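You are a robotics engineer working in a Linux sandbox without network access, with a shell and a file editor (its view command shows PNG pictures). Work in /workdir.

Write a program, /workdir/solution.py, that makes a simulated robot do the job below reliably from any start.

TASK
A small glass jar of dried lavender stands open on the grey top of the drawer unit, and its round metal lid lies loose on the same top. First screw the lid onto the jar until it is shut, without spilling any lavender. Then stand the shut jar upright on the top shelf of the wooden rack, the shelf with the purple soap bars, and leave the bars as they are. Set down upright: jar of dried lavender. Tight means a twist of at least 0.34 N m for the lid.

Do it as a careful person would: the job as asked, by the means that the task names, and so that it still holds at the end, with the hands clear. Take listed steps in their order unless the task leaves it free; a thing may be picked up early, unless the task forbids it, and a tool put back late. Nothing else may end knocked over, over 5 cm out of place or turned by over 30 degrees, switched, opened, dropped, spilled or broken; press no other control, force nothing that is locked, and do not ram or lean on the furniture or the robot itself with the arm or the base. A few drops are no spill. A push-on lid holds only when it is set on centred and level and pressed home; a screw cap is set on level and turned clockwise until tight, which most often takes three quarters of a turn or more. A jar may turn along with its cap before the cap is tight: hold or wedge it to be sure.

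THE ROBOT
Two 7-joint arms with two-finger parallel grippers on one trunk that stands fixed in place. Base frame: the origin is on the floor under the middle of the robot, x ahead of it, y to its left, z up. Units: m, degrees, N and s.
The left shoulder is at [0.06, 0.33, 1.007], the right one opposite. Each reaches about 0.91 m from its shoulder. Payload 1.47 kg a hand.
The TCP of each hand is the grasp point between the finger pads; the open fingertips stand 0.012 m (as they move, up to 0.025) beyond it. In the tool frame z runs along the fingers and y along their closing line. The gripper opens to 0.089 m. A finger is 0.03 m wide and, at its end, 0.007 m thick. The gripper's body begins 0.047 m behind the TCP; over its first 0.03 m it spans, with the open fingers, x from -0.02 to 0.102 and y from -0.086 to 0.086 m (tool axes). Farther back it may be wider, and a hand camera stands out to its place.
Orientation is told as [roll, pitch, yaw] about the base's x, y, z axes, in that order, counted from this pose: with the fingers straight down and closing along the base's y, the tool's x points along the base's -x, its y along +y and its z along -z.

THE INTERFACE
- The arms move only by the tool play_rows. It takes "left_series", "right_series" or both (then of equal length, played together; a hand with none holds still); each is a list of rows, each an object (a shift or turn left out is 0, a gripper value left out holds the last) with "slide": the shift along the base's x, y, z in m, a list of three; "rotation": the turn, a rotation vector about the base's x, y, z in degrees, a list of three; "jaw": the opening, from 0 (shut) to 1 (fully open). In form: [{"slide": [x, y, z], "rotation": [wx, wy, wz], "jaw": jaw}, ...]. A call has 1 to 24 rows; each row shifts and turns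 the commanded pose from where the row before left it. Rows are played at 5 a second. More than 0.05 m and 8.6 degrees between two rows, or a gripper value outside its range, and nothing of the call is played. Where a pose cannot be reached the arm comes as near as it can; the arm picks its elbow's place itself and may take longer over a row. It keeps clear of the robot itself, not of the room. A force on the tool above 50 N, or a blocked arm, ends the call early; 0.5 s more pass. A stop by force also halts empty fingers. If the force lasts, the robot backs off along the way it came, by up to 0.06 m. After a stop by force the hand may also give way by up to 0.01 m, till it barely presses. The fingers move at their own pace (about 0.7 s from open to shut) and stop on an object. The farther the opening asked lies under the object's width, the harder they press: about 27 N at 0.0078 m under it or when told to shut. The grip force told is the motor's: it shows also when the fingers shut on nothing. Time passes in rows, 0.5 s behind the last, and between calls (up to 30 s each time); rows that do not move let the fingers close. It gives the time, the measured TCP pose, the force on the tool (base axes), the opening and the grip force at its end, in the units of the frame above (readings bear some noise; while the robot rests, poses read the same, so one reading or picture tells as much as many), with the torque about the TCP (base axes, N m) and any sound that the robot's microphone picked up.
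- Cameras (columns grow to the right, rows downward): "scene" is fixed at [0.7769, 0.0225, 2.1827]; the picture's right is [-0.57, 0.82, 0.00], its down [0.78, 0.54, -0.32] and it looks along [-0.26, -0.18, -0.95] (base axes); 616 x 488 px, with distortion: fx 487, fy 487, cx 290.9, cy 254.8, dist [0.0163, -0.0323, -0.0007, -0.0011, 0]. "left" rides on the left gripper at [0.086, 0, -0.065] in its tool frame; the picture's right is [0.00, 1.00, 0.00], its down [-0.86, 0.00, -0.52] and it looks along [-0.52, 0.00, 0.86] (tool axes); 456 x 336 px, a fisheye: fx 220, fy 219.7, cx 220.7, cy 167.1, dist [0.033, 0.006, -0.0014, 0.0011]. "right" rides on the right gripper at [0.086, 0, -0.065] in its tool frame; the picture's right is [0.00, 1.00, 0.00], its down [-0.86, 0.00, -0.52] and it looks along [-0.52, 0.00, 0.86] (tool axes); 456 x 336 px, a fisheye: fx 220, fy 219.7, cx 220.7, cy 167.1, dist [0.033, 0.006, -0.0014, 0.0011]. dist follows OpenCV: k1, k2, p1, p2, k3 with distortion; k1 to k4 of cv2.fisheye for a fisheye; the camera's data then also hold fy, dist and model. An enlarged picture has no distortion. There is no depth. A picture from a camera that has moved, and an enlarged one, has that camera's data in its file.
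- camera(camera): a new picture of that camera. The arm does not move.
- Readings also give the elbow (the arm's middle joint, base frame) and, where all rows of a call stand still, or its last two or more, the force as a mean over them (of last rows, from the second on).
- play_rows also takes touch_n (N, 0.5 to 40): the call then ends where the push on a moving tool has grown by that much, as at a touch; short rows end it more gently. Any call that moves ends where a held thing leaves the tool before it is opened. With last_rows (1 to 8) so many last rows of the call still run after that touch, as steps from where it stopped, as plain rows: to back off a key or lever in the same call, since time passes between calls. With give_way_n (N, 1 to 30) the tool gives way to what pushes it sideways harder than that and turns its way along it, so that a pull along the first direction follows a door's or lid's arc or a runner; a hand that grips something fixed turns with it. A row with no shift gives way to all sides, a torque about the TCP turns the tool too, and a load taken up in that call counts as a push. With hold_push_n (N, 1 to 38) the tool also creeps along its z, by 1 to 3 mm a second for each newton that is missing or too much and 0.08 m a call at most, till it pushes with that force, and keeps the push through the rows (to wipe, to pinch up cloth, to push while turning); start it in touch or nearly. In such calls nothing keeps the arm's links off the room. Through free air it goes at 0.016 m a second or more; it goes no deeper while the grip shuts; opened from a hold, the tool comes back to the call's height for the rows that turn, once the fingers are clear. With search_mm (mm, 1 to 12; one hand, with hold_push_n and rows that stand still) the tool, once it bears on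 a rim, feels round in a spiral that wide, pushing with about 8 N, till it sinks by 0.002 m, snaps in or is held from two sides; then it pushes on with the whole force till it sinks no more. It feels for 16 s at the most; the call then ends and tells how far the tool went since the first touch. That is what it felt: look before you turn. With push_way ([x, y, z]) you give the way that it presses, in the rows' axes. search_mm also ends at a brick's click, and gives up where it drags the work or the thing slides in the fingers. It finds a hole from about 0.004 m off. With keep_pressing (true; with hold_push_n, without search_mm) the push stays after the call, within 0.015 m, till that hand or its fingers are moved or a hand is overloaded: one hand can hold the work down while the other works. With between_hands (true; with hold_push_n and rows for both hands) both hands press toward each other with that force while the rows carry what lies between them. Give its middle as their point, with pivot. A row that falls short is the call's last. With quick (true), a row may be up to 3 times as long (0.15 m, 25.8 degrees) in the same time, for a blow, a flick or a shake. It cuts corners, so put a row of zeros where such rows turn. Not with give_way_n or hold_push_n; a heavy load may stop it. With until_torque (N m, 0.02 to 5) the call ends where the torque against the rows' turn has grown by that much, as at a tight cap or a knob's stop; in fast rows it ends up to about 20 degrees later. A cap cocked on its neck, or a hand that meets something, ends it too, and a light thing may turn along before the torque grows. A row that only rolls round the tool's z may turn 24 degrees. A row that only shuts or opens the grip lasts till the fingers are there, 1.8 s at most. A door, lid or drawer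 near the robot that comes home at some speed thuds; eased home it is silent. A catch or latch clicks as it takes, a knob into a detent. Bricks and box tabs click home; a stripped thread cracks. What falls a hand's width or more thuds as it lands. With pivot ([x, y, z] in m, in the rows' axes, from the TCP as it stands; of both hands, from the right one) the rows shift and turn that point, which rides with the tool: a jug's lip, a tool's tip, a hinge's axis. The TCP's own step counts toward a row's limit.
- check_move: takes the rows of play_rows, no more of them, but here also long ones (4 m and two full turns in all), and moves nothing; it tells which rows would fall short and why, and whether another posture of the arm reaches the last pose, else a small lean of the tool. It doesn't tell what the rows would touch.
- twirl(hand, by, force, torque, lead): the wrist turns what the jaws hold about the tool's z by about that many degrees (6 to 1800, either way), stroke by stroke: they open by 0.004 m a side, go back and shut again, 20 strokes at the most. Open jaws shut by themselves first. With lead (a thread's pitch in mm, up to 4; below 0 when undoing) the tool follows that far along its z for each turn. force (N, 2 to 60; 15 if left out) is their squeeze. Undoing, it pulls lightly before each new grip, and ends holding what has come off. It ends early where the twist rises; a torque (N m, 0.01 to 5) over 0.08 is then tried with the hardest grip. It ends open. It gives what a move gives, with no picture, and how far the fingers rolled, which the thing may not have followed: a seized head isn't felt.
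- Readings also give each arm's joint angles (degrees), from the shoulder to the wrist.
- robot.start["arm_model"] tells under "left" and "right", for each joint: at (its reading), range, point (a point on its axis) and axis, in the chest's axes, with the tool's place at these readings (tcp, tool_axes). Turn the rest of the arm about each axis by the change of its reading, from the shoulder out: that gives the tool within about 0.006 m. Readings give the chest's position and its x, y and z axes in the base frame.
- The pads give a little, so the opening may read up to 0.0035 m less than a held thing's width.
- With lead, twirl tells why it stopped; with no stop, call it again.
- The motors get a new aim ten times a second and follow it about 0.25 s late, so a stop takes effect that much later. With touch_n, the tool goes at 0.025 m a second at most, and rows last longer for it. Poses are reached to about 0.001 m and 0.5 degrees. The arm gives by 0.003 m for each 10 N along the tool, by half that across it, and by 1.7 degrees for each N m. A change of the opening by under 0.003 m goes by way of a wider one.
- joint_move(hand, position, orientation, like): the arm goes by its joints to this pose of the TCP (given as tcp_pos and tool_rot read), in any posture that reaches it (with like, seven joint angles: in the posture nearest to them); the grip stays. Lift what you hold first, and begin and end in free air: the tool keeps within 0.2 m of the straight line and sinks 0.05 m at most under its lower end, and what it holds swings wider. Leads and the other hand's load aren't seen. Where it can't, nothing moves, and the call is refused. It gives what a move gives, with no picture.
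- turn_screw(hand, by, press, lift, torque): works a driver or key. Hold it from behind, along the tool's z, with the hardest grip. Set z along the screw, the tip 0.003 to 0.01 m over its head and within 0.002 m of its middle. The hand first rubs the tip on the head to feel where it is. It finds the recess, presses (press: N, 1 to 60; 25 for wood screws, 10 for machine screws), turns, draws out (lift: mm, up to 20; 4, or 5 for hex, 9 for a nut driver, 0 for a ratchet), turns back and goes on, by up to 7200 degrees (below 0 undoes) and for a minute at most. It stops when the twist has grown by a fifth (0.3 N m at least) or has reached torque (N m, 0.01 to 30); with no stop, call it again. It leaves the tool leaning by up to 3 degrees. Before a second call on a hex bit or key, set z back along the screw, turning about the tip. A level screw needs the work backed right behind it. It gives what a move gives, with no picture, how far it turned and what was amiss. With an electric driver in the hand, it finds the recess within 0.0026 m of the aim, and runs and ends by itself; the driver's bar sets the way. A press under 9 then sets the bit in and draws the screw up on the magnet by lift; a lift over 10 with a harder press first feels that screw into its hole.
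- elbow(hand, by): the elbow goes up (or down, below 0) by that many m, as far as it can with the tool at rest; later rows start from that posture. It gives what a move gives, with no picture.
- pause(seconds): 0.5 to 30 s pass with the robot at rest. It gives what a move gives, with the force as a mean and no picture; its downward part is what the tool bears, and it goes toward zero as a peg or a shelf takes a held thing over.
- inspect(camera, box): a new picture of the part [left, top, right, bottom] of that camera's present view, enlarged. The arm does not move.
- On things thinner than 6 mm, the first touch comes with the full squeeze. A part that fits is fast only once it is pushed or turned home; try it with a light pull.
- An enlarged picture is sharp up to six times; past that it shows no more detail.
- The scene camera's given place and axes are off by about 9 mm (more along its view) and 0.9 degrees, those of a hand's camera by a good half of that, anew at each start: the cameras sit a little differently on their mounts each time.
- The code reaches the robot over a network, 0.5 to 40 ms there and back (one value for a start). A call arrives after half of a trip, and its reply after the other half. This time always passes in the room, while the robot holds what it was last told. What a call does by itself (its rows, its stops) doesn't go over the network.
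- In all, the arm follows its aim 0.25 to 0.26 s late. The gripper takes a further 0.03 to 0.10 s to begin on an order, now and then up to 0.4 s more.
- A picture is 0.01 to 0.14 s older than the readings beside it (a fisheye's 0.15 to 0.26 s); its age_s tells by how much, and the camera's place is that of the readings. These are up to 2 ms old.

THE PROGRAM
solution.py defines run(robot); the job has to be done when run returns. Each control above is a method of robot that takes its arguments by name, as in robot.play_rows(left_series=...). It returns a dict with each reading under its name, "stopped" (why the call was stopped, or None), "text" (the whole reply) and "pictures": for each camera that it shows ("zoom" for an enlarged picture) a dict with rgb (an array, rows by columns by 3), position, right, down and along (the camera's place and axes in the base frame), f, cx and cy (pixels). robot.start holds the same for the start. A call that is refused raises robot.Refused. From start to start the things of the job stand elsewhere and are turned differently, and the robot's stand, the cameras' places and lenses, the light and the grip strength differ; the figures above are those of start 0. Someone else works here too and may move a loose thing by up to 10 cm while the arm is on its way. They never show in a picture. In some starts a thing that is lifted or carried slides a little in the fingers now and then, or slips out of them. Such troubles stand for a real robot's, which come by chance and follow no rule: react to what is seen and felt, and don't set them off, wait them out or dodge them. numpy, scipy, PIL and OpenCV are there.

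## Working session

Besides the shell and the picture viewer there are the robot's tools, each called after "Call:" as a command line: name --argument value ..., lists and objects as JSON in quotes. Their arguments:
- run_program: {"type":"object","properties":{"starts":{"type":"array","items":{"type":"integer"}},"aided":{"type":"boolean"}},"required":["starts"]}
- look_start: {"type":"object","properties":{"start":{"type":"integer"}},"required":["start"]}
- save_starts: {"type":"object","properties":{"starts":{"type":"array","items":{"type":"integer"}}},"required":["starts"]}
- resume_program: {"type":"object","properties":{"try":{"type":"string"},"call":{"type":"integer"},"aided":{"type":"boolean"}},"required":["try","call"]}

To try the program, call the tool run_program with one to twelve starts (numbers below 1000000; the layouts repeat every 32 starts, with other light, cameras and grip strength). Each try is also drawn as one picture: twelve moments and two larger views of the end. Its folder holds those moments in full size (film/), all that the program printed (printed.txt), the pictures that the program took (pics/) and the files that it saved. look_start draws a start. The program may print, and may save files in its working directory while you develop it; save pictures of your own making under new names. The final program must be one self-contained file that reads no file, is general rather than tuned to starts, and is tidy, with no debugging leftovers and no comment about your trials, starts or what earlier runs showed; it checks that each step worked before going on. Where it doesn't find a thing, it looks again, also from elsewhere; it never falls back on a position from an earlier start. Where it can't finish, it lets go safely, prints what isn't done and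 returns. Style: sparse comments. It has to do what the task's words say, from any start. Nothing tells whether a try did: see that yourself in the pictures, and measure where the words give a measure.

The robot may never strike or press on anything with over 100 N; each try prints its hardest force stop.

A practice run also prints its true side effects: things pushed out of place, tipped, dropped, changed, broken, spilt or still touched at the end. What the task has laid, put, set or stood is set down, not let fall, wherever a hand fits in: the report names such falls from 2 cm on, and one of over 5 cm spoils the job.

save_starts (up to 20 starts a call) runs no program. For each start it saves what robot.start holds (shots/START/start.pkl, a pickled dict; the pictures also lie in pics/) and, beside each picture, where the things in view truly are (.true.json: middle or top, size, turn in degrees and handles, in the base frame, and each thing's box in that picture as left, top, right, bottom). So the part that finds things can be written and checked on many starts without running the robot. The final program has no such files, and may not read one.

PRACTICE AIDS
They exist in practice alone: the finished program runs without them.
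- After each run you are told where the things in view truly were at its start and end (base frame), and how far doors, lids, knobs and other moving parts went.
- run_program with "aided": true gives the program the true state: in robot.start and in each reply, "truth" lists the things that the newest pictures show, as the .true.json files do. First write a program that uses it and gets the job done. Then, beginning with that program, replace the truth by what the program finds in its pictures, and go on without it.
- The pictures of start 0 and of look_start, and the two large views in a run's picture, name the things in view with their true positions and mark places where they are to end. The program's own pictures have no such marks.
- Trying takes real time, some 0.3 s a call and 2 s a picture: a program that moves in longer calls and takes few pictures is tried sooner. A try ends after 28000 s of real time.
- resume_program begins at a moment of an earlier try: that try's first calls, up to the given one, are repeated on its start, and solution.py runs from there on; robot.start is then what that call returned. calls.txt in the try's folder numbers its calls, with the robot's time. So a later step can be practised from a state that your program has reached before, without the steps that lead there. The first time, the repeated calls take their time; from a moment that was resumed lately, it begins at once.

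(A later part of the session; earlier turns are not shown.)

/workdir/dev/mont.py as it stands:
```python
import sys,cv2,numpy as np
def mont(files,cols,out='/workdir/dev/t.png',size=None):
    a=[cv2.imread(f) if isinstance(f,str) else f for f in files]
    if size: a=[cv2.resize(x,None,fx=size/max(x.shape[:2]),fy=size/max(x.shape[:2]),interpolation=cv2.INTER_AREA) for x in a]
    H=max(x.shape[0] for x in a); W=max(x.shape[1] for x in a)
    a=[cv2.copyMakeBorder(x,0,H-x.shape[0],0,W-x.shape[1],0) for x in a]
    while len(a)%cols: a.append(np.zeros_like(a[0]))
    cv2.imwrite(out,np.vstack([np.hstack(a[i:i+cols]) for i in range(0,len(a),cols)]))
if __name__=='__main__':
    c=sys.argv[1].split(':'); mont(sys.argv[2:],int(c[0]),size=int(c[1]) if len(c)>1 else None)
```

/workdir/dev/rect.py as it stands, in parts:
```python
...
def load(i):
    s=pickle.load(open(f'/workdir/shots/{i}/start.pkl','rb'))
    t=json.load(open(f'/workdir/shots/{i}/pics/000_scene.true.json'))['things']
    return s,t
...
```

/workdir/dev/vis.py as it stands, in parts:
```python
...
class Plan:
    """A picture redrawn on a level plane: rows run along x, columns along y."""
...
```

Call:
run_program --starts '[1,3,5,10,15,21]' --aided true

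```text
start 1: the program ran to its end; ended at 31 s after 26 calls; force stops 0; side effects: none; picture: runs/013_start1/film.png
truly, at the start (base frame, m): jar of lavender middle [0.66, 0.133, 0.946], turned 11.0 degrees; top shelf of the curing rack top [0.69, -0.325, 1.25], turned -90.0 degrees; lavender soap bar middle [0.502, -0.36, 1.281], turned -95.0 degrees; lavender soap bar middle [0.573, -0.361, 1.281], turned -90.0 degrees; charcoal swirl soap bar middle [0.506, -0.358, 1.031], turned -91.0 degrees; charcoal swirl soap bar middle [0.5, -0.247, 1.031], turned -92.0 degrees; charcoal swirl soap bar middle [0.58, -0.36, 1.031], turned -85.0 degrees; charcoal swirl soap bar middle [0.572, -0.247, 1.031], turned -84.0 degrees; lavender soap bar middle [0.647, -0.254, 1.281], turned -95.0 degrees; round charcoal soap middle [0.49, 0.343, 0.912], turned -20.0 degrees; round charcoal soap middle [0.49, 0.427, 0.912], turned -90.0 degrees; charcoal swirl soap bar middle [0.649, -0.254, 1.031], turned -87.0 degrees; round charcoal soap middle [0.57, 0.335, 0.912], turned 120.0 degrees; lavender soap bar middle [0.73, -0.36, 1.281], turned -90.0 degrees; round charcoal soap middle [0.57, 0.419, 0.912], turned 50.0 degrees; lavender soap bar middle [0.726, -0.253, 1.281], turned -93.0 degrees
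truly, at the end (base frame, m): jar of lavender middle [0.66, 0.133, 0.946], turned 11.0 degrees; top shelf of the curing rack top [0.69, -0.325, 1.25], turned -90.0 degrees; lid middle [0.57, 0.067, 0.907], turned -90.0 degrees; lavender soap bar middle [0.502, -0.36, 1.281], turned -95.0 degrees; lavender soap bar middle [0.573, -0.361, 1.281], turned -90.0 degrees; rubber stamp middle [0.62, -0.033, 0.939], turned -90.0 degrees; lavender soap bar middle [0.647, -0.254, 1.281], turned -95.0 degrees; pen middle [0.47, -0.023, 0.905], turned -20.0 degrees; lavender soap bar middle [0.726, -0.253, 1.281], turned -93.0 degrees; round charcoal soap middle [0.57, 0.335, 0.912], turned 120.0 degrees; lavender soap bar middle [0.73, -0.36, 1.281], turned -90.0 degrees; round charcoal soap middle [0.49, 0.343, 0.912], turned -20.0 degrees; pad of batch records middle [0.71, 0.337, 0.904], turned -90.0 degrees; ink pad middle [0.87, 0.03, 0.908], turned -90.0 degrees; lavender soap bar middle [0.795, -0.25, 1.281], turned -88.0 degrees; charcoal swirl soap bar middle [0.572, -0.247, 1.031], turned -84.0 degrees
truly, parts that move: top base unit drawer slides from 0 (shut) to 475 (open) mm: 0 at the start, 0 to 0 on the way, 0 at the end
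   T {'name': 'jar of lavender', 'centre': [0.66, 0.133, 0.946], 'size': [0.068, 0.068, 0.093], 'yaw': 11.0, 'tilt': 0, 'foot_top_z': [0.9, 0.993]}
want [  0. -30.  -0. 100.   0. 110. -90.]
want [ 18. -11.  -0.  98.   0.  92.  -2.]
   T {'name': 'top shelf of the curing rack', 'top': [0.69, -0.325, 1.25], 'size': [0.28, 0.5], 'yaw': -90.0}
   T {'name': 'lid', 'centre': [0.57, 0.067, 0.907], 'size': [0.058, 0.057, 0.015], 'yaw': -90.0, 'tilt': 0, 'foot_top_z': [0.9, 0.915]}
want [ 18.   2.  -0.  31.  -0. 147. -82.]
want [ 18.   2.  -0.  31.  -0. 147.  -0.]
want [ 17. -13.   0.  54.  -0. 125.  -0.]
    fkerr [-0.1046  0.1906  0.076 ]
want [ 16. -23.   0.  71.  -0. 105.  -0.]
    fkerr [-0.1174 -0.2367  0.5413]
want [ 15. -32.   0.  86.  -0.  84.  -0.]
    fkerr [-0.4075  0.2084 -0.1393]
want [ 14. -38.   0. 100.  -0.  63.  -0.]
    fkerr [ 0.0586  0.1777 -0.4458]
want [  9. -29.   0.  99.  -0.  55.  -0.]
    fkerr [0.1568 0.5908 0.4501]

start 3: the program ran to its end; ended at 35 s after 27 calls; force stops 0; side effects: none; picture: runs/013_start3/film.png
truly, at the start (base frame, m): jar of lavender middle [0.496, 0.211, 0.946], turned -81.0 degrees; top shelf of the curing rack top [0.74, -0.325, 1.25], turned -90.0 degrees; lavender soap bar middle [0.552, -0.36, 1.281], turned -95.0 degrees; lavender soap bar middle [0.623, -0.361, 1.281], turned -90.0 degrees; charcoal swirl soap bar middle [0.556, -0.358, 1.031], turned -91.0 degrees; charcoal swirl soap bar middle [0.55, -0.247, 1.031], turned -92.0 degrees; charcoal swirl soap bar middle [0.63, -0.36, 1.031], turned -85.0 degrees; charcoal swirl soap bar middle [0.622, -0.247, 1.031], turned -84.0 degrees; lavender soap bar middle [0.697, -0.254, 1.281], turned -95.0 degrees; round charcoal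 soap middle [0.566, 0.306, 0.912], turned -20.0 degrees; round charcoal soap middle [0.566, 0.39, 0.912], turned -90.0 degrees; charcoal swirl soap bar middle [0.699, -0.254, 1.031], turned -87.0 degrees
truly, at the end (base frame, m): jar of lavender middle [0.496, 0.211, 0.946], turned -81.0 degrees; top shelf of the curing rack top [0.74, -0.325, 1.25], turned -90.0 degrees; lavender soap bar middle [0.552, -0.36, 1.281], turned -95.0 degrees; lavender soap bar middle [0.623, -0.361, 1.281], turned -90.0 degrees; lavender soap bar middle [0.697, -0.254, 1.281], turned -95.0 degrees; round charcoal soap middle [0.566, 0.306, 0.912], turned -20.0 degrees; lavender soap bar middle [0.776, -0.253, 1.281], turned -93.0 degrees; lavender soap bar middle [0.78, -0.36, 1.281], turned -90.0 degrees; round charcoal soap middle [0.646, 0.298, 0.912], turned 120.0 degrees; pen middle [0.546, -0.06, 0.905], turned -20.0 degrees; lid middle [0.646, 0.03, 0.907], turned -90.0 degrees; round charcoal soap middle [0.566, 0.39, 0.912], turned -90.0 degrees; lavender soap bar middle [0.845, -0.25, 1.281], turned -88.0 degrees; round charcoal soap middle [0.646, 0.382, 0.912], turned 50.0 degrees; lavender soap bar middle [0.86, -0.36, 1.28], turned -90.0 degrees; charcoal swirl soap bar middle [0.55, -0.247, 1.031], turned -92.0 degrees
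truly, parts that move: top base unit drawer slides from 0 (shut) to 475 (open) mm: 0 at the start, 0 to 0 on the way, 0 at the end
   T {'name': 'jar of lavender', 'centre': [0.496, 0.211, 0.946], 'size': [0.068, 0.068, 0.093], 'yaw': -81.0, 'tilt': 0, 'foot_top_z': [0.9, 0.993]}
want [  0. -30.  -0. 100.   0. 110. -90.]
want [ 18. -11.  -0.  98.   0.  92.  -2.]
   T {'name': 'top shelf of the curing rack', 'top': [0.74, -0.325, 1.25], 'size': [0.28, 0.5], 'yaw': -90.0}
   T {'name': 'lid', 'centre': [0.646, 0.03, 0.907], 'size': [0.058, 0.057, 0.015], 'yaw': -90.0, 'tilt': 0, 'foot_top_z': [0.9, 0.915]}
want [ 18.   2.  -0.  31.  -0. 147. -82.]
want [ 18.   2.  -0.  31.  -0. 147.  -0.]
want [ 17. -13.   0.  54.  -0. 125.  -0.]
    fkerr [-0.0893  0.4079  0.387 ]
want [ 16. -23.   0.  71.  -0. 105.  -0.]
    fkerr [0.1721 0.4101 0.0211]
want [ 15. -32.  -0.  86.   0.  84.  -0.]
    fkerr [0.1069 0.3945 0.529 ]
want [ 14. -38.  -0. 100.   0.  63.  -0.]
    fkerr [0.3106 0.3631 0.0738]
want [ 11. -30.  -0.  97.   0.  57.  -0.]
    fkerr [-0.1466  0.5837  0.4003]
want [  8. -20.   0.  92.  -0.  53.  -0.]
    fkerr [-0.0765 -0.3978 -0.1718]

start 5: the program ran to its end; ended at 28 s after 23 calls; force stops 0; side effects: none; picture: runs/013_start5/film.png
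truly, at the start (base frame, m): jar of lavender middle [0.626, 0.233, 0.946], turned -91.0 degrees; top shelf of the curing rack top [0.89, -0.325, 1.25], turned -90.0 degrees; lavender soap bar middle [0.702, -0.36, 1.281], turned -95.0 degrees; charcoal swirl soap bar middle [0.706, -0.358, 1.031], turned -91.0 degrees; charcoal swirl soap bar middle [0.7, -0.247, 1.031], turned -92.0 degrees
truly, at the end (base frame, m): jar of lavender middle [0.626, 0.233, 0.946], turned -91.0 degrees; top shelf of the curing rack top [0.89, -0.325, 1.25], turned -90.0 degrees; lavender soap bar middle [0.702, -0.36, 1.281], turned -95.0 degrees; lavender soap bar middle [0.773, -0.361, 1.281], turned -90.0 degrees; lavender soap bar middle [0.847, -0.254, 1.281], turned -95.0 degrees; round charcoal soap middle [0.69, 0.34, 0.912], turned -20.0 degrees; lavender soap bar middle [0.926, -0.253, 1.281], turned -93.0 degrees; pen middle [0.67, -0.026, 0.905], turned -20.0 degrees; lavender soap bar middle [0.93, -0.36, 1.281], turned -90.0 degrees; lid middle [0.77, 0.064, 0.907], turned -90.0 degrees; round charcoal soap middle [0.77, 0.332, 0.912], turned 120.0 degrees; round charcoal soap middle [0.69, 0.424, 0.912], turned -90.0 degrees; lavender soap bar middle [0.995, -0.25, 1.281], turned -88.0 degrees; round charcoal soap middle [0.77, 0.416, 0.912], turned 50.0 degrees; lavender soap bar middle [1.01, -0.36, 1.28], turned -90.0 degrees; rubber stamp middle [0.82, -0.036, 0.939], turned -90.0 degrees
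truly, parts that move: top base unit drawer slides from 0 (shut) to 475 (open) mm: 0 at the start, 0 to 0 on the way, 0 at the end
   T {'name': 'jar of lavender', 'centre': [0.626, 0.233, 0.946], 'size': [0.068, 0.068, 0.093], 'yaw': -91.0, 'tilt': 0, 'foot_top_z': [0.9, 0.993]}
want [  0. -30.  -0. 100.   0. 110. -90.]
want [ 18. -11.   0.  98.  -0.  92.  -2.]
   T {'name': 'top shelf of the curing rack', 'top': [0.89, -0.325, 1.25], 'size': [0.28, 0.5], 'yaw': -90.0}
   T {'name': 'lid', 'centre': [0.77, 0.064, 0.907], 'size': [0.058, 0.057, 0.015], 'yaw': -90.0, 'tilt': 0, 'foot_top_z': [0.9, 0.915]}
want [ 18.   2.  -0.  31.  -0. 147. -82.]
want [ 18.   2.  -0.  31.  -0. 147.  -0.]
want [ 17. -13.   0.  54.  -0. 125.  -0.]
    fkerr [ 0.2548 -0.0593 -0.0722]
want [ 16. -23.  -0.  71.   0. 105.  -0.]
    fkerr [-0.0829 -0.0941 -0.0956]
want [ 15. -32.  -0.  86.   0.  84.  -0.]
    fkerr [ 0.5563 -0.3786 -0.2355]
want [ 14. -38.  -0. 100.   0.  63.  -0.]
    fkerr [ 0.1772 -0.1312 -0.1697]
want [ 12. -28.  -0.  95.   0.  58.  -0.]
    fkerr [-0.1541  0.2938  0.9313]
want [ 10. -17.  -0.  87.   0.  55.  -0.]
    fkerr [ 0.2407  0.4482 -0.4666]
want [ 8. -5. -0. 76.  0. 53. -0.]
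    fkerr [ 0.0998 -0.0086  0.8302]
want [ 6. 11. -0. 59. -0. 56. -0.]
    fkerr [0.0647 0.0028 0.3919]

start 10: the program ran to its end; ended at 31 s after 26 calls; force stops 0; side effects: none; picture: runs/013_start10/film.png
truly, at the start (base frame, m): jar of lavender middle [0.502, 0.13, 0.946], turned 84.0 degrees; top shelf of the curing rack top [0.69, -0.325, 1.25], turned -90.0 degrees; lavender soap bar middle [0.502, -0.36, 1.281], turned -95.0 degrees; lavender soap bar middle [0.573, -0.361, 1.281], turned -90.0 degrees; charcoal swirl soap bar middle [0.506, -0.358, 1.031], turned -91.0 degrees; charcoal swirl soap bar middle [0.5, -0.247, 1.031], turned -92.0 degrees; charcoal swirl soap bar middle [0.58, -0.36, 1.031], turned -85.0 degrees; charcoal swirl soap bar middle [0.572, -0.247, 1.031], turned -84.0 degrees; lavender soap bar middle [0.647, -0.254, 1.281], turned -95.0 degrees; round charcoal soap middle [0.519, 0.306, 0.912], turned -20.0 degrees; round charcoal soap middle [0.519, 0.39, 0.912], turned -90.0 degrees; charcoal swirl soap bar middle [0.649, -0.254, 1.031], turned -87.0 degrees; lavender soap bar middle [0.73, -0.36, 1.281], turned -90.0 degrees; lavender soap bar middle [0.726, -0.253, 1.281], turned -93.0 degrees; round charcoal soap middle [0.599, 0.298, 0.912], turned 120.0 degrees; round charcoal soap middle [0.599, 0.382, 0.912], turned 50.0 degrees
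truly, at the end (base frame, m): jar of lavender middle [0.502, 0.13, 0.946], turned 84.0 degrees; top shelf of the curing rack top [0.69, -0.325, 1.25], turned -90.0 degrees; lavender soap bar middle [0.502, -0.36, 1.281], turned -95.0 degrees; lavender soap bar middle [0.573, -0.361, 1.281], turned -90.0 degrees; lavender soap bar middle [0.647, -0.254, 1.281], turned -95.0 degrees; pen middle [0.499, -0.06, 0.905], turned -20.0 degrees; lid middle [0.599, 0.03, 0.907], turned -90.0 degrees; lavender soap bar middle [0.726, -0.253, 1.281], turned -93.0 degrees; round charcoal soap middle [0.519, 0.306, 0.912], turned -20.0 degrees; lavender soap bar middle [0.73, -0.36, 1.281], turned -90.0 degrees; round charcoal soap middle [0.599, 0.298, 0.912], turned 120.0 degrees; rubber stamp middle [0.649, -0.07, 0.939], turned -90.0 degrees; lavender soap bar middle [0.795, -0.25, 1.281], turned -88.0 degrees; round charcoal soap middle [0.519, 0.39, 0.912], turned -90.0 degrees; lavender soap bar middle [0.81, -0.36, 1.28], turned -90.0 degrees; charcoal swirl soap bar middle [0.5, -0.247, 1.031], turned -92.0 degrees
truly, parts that move: top base unit drawer slides from 0 (shut) to 475 (open) mm: 0 at the start, 0 to 0 on the way, 0 at the end
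   T {'name': 'jar of lavender', 'centre': [0.502, 0.13, 0.946], 'size': [0.068, 0.068, 0.093], 'yaw': 84.0, 'tilt': 0, 'foot_top_z': [0.9, 0.993]}
want [ -0. -30.  -0. 100.   0. 110. -90.]
want [ 18. -11.  -0.  98.   0.  92.  -2.]
   T {'name': 'top shelf of the curing rack', 'top': [0.69, -0.325, 1.25], 'size': [0.28, 0.5], 'yaw': -90.0}
   T {'name': 'lid', 'centre': [0.599, 0.03, 0.907], 'size': [0.058, 0.057, 0.015], 'yaw': -90.0, 'tilt': 0, 'foot_top_z': [0.9, 0.915]}
want [ 18.   2.  -0.  31.  -0. 147. -82.]
want [ 18.   2.  -0.  31.  -0. 147.  -0.]
want [ 17. -13.   0.  54.  -0. 124.  -0.]
    fkerr [ 0.0795 -0.5389  0.0939]
want [ 16. -23.  -0.  71.   0. 104.  -0.]
    fkerr [ 0.2444 -0.0626  0.3082]
want [ 15. -32.  -0.  86.   0.  84.  -0.]
    fkerr [ 0.7264 -0.3755 -0.0758]
want [ 14. -38.  -0. 100.   0.  63.  -0.]
    fkerr [ 0.0362 -0.8641 -0.3676]
want [  9. -29.  -0.  99.   0.  55.  -0.]
    fkerr [ 0.1326 -0.0808 -0.0193]

start 15: the program ran to its end; ended at 31 s after 26 calls; force stops 0; side effects: none; picture: runs/013_start15/film.png
truly, at the start (base frame, m): jar of lavender middle [0.635, 0.196, 0.946], turned 79.0 degrees; top shelf of the curing rack top [0.69, -0.325, 1.25], turned -90.0 degrees; lavender soap bar middle [0.502, -0.36, 1.281], turned -95.0 degrees; lavender soap bar middle [0.573, -0.361, 1.281], turned -90.0 degrees; charcoal swirl soap bar middle [0.506, -0.358, 1.031], turned -91.0 degrees; charcoal swirl soap bar middle [0.5, -0.247, 1.031], turned -92.0 degrees; charcoal swirl soap bar middle [0.58, -0.36, 1.031], turned -85.0 degrees; charcoal swirl soap bar middle [0.572, -0.247, 1.031], turned -84.0 degrees; lavender soap bar middle [0.647, -0.254, 1.281], turned -95.0 degrees; round charcoal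 soap middle [0.49, 0.359, 0.912], turned -20.0 degrees; round charcoal soap middle [0.49, 0.443, 0.912], turned -90.0 degrees; charcoal swirl soap bar middle [0.649, -0.254, 1.031], turned -87.0 degrees; round charcoal soap middle [0.57, 0.351, 0.912], turned 120.0 degrees; lavender soap bar middle [0.73, -0.36, 1.281], turned -90.0 degrees; lavender soap bar middle [0.726, -0.253, 1.281], turned -93.0 degrees; round charcoal soap middle [0.57, 0.435, 0.912], turned 50.0 degrees
truly, at the end (base frame, m): jar of lavender middle [0.635, 0.196, 0.946], turned 79.0 degrees; top shelf of the curing rack top [0.69, -0.325, 1.25], turned -90.0 degrees; lid middle [0.57, 0.083, 0.907], turned -90.0 degrees; lavender soap bar middle [0.502, -0.36, 1.281], turned -95.0 degrees; lavender soap bar middle [0.573, -0.361, 1.281], turned -90.0 degrees; lavender soap bar middle [0.647, -0.254, 1.281], turned -95.0 degrees; rubber stamp middle [0.62, -0.017, 0.939], turned -90.0 degrees; pen middle [0.47, -0.007, 0.905], turned -20.0 degrees; round charcoal soap middle [0.57, 0.351, 0.912], turned 120.0 degrees; lavender soap bar middle [0.726, -0.253, 1.281], turned -93.0 degrees; round charcoal soap middle [0.49, 0.359, 0.912], turned -20.0 degrees; lavender soap bar middle [0.73, -0.36, 1.281], turned -90.0 degrees; pad of batch records middle [0.71, 0.353, 0.904], turned -90.0 degrees; round charcoal soap middle [0.57, 0.435, 0.912], turned 50.0 degrees; lavender soap bar middle [0.795, -0.25, 1.281], turned -88.0 degrees; round charcoal soap middle [0.49, 0.443, 0.912], turned -90.0 degrees
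truly, parts that move: top base unit drawer slides from 0 (shut) to 475 (open) mm: 0 at the start, 0 to 0 on the way, 0 at the end
   T {'name': 'jar of lavender', 'centre': [0.635, 0.196, 0.946], 'size': [0.068, 0.068, 0.093], 'yaw': 79.0, 'tilt': 0, 'foot_top_z': [0.9, 0.993]}
want [ -0. -30.  -0. 100.   0. 110. -90.]
want [ 18. -11.  -0.  98.   0.  92.  -2.]
   T {'name': 'top shelf of the curing rack', 'top': [0.69, -0.325, 1.25], 'size': [0.28, 0.5], 'yaw': -90.0}
   T {'name': 'lid', 'centre': [0.57, 0.083, 0.907], 'size': [0.058, 0.057, 0.015], 'yaw': -90.0, 'tilt': 0, 'foot_top_z': [0.9, 0.915]}
want [ 18.   2.  -0.  30.  -0. 147. -82.]
want [ 18.   2.  -0.  31.  -0. 147.  -0.]
want [ 17. -12.   0.  54.  -0. 125.  -0.]
    fkerr [ 0.3508 -0.4144 -0.0958]
want [ 16. -23.  -0.  71.   0. 105.  -0.]
    fkerr [-0.3728 -0.1914 -0.0787]
want [ 15. -32.  -0.  86.   0.  84.  -0.]
    fkerr [-0.3092  0.4377  0.0586]
want [ 14. -38.  -0. 100.   0.  63.  -0.]
    fkerr [0.1749 0.0081 0.2712]
want [  9. -29.  -0.  99.   0.  55.  -0.]
    fkerr [ 0.2254  0.2334 -0.8834]

start 21: the program ran to its end; ended at 33 s after 28 calls; force stops 0; side effects: none; picture: runs/013_start21/film.png
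truly, at the start (base frame, m): jar of lavender middle [0.529, 0.226, 0.946], turned -5.0 degrees; top shelf of the curing rack top [0.79, -0.325, 1.25], turned -90.0 degrees; lavender soap bar middle [0.602, -0.36, 1.281], turned -95.0 degrees; charcoal swirl soap bar middle [0.606, -0.358, 1.031], turned -91.0 degrees; charcoal swirl soap bar middle [0.6, -0.247, 1.031], turned -92.0 degrees; lavender soap bar middle [0.673, -0.361, 1.281], turned -90.0 degrees; charcoal swirl soap bar middle [0.672, -0.247, 1.031], turned -84.0 degrees; charcoal swirl soap bar middle [0.68, -0.36, 1.031], turned -85.0 degrees; round charcoal soap middle [0.59, 0.361, 0.912], turned -20.0 degrees; round charcoal soap middle [0.59, 0.445, 0.912], turned -90.0 degrees; lavender soap bar middle [0.747, -0.254, 1.281], turned -95.0 degrees
truly, at the end (base frame, m): jar of lavender middle [0.529, 0.226, 0.946], turned -5.0 degrees; top shelf of the curing rack top [0.79, -0.325, 1.25], turned -90.0 degrees; lavender soap bar middle [0.602, -0.36, 1.281], turned -95.0 degrees; lavender soap bar middle [0.673, -0.361, 1.281], turned -90.0 degrees; lavender soap bar middle [0.747, -0.254, 1.281], turned -95.0 degrees; pen middle [0.57, -0.005, 0.905], turned -20.0 degrees; lavender soap bar middle [0.826, -0.253, 1.281], turned -93.0 degrees; round charcoal soap middle [0.59, 0.361, 0.912], turned -20.0 degrees; lid middle [0.67, 0.085, 0.907], turned -90.0 degrees; lavender soap bar middle [0.83, -0.36, 1.281], turned -90.0 degrees; round charcoal soap middle [0.67, 0.353, 0.912], turned 120.0 degrees; lavender soap bar middle [0.895, -0.25, 1.281], turned -88.0 degrees; round charcoal soap middle [0.59, 0.445, 0.912], turned -90.0 degrees; lavender soap bar middle [0.91, -0.36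, 1.28], turned -90.0 degrees; rubber stamp middle [0.72, -0.015, 0.939], turned -90.0 degrees; round charcoal soap middle [0.67, 0.437, 0.912], turned 50.0 degrees
truly, parts that move: top base unit drawer slides from 0 (shut) to 475 (open) mm: 0 at the start, 0 to 0 on the way, 0 at the end
   T {'name': 'jar of lavender', 'centre': [0.529, 0.226, 0.946], 'size': [0.068, 0.068, 0.093], 'yaw': -5.0, 'tilt': 0, 'foot_top_z': [0.9, 0.993]}
want [  0. -30.  -0. 100.   0. 110. -90.]
want [ 18. -11.   0.  98.  -0.  92.  -2.]
   T {'name': 'top shelf of the curing rack', 'top': [0.79, -0.325, 1.25], 'size': [0.28, 0.5], 'yaw': -90.0}
   T {'name': 'lid', 'centre': [0.67, 0.085, 0.907], 'size': [0.058, 0.057, 0.015], 'yaw': -90.0, 'tilt': 0, 'foot_top_z': [0.9, 0.915]}
want [ 18.   2.   0.  31.   0. 147. -82.]
want [ 18.   2.   0.  31.   0. 147.  -0.]
want [ 17. -13.  -0.  54.   0. 125.  -0.]
    fkerr [ 0.5286 -0.3936  0.0869]
want [ 16. -23.  -0.  71.   0. 105.  -0.]
    fkerr [-0.0334 -0.3694  0.293 ]
want [ 15. -32.  -0.  86.   0.  84.  -0.]
    fkerr [-0.3931  0.6562  0.2944]
want [ 14. -38.  -0. 100.   0.  63.  -0.]
    fkerr [-0.3785  0.7043 -0.1799]
want [ 12. -30.  -0.  97.   0.  58.  -0.]
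    fkerr [-0.248  -0.3416 -0.0723]
want [ 10. -21.  -0.  92.   0.  55.  -0.]
    fkerr [-0.5604  0.1872  0.5163]
want [  7. -11.   0.  84.  -0.  52.  -0.]
    fkerr [-0.0299 -0.0721 -0.1536]
```

```bash
cd /workdir/dev; cat > tl.py <<'E'
from vis import *
import pickle,glob
from mont import mont
ims=[];rk=[]
for f in sorted(glob.glob('../runs/013*/looks.pkl')):
    for o in pickle.load(open(f,'rb')):
        if o[0]=='rack':
            rk.append(o); continue
        name,T,top,az,cam,z,pose=o
        p=Plan(z,T,0.042,top,0.0004); ims.append(p.rgb.astype(np.uint8)[:,:,::-1].copy())
mont(ims,8,size=200)
mont([o[2]['rgb'][:,:,::-1] for o in rk[1:6:2]]+[Plan(o[2],(0.58+o[1],-0.3),0.228,1.25,0.001).rgb.astype(np.uint8)[::-1,::-1,::-1] for o in rk[1:6:2]],3,'t2.png')
E
python3 tl.py
```

```text
(no output)
```

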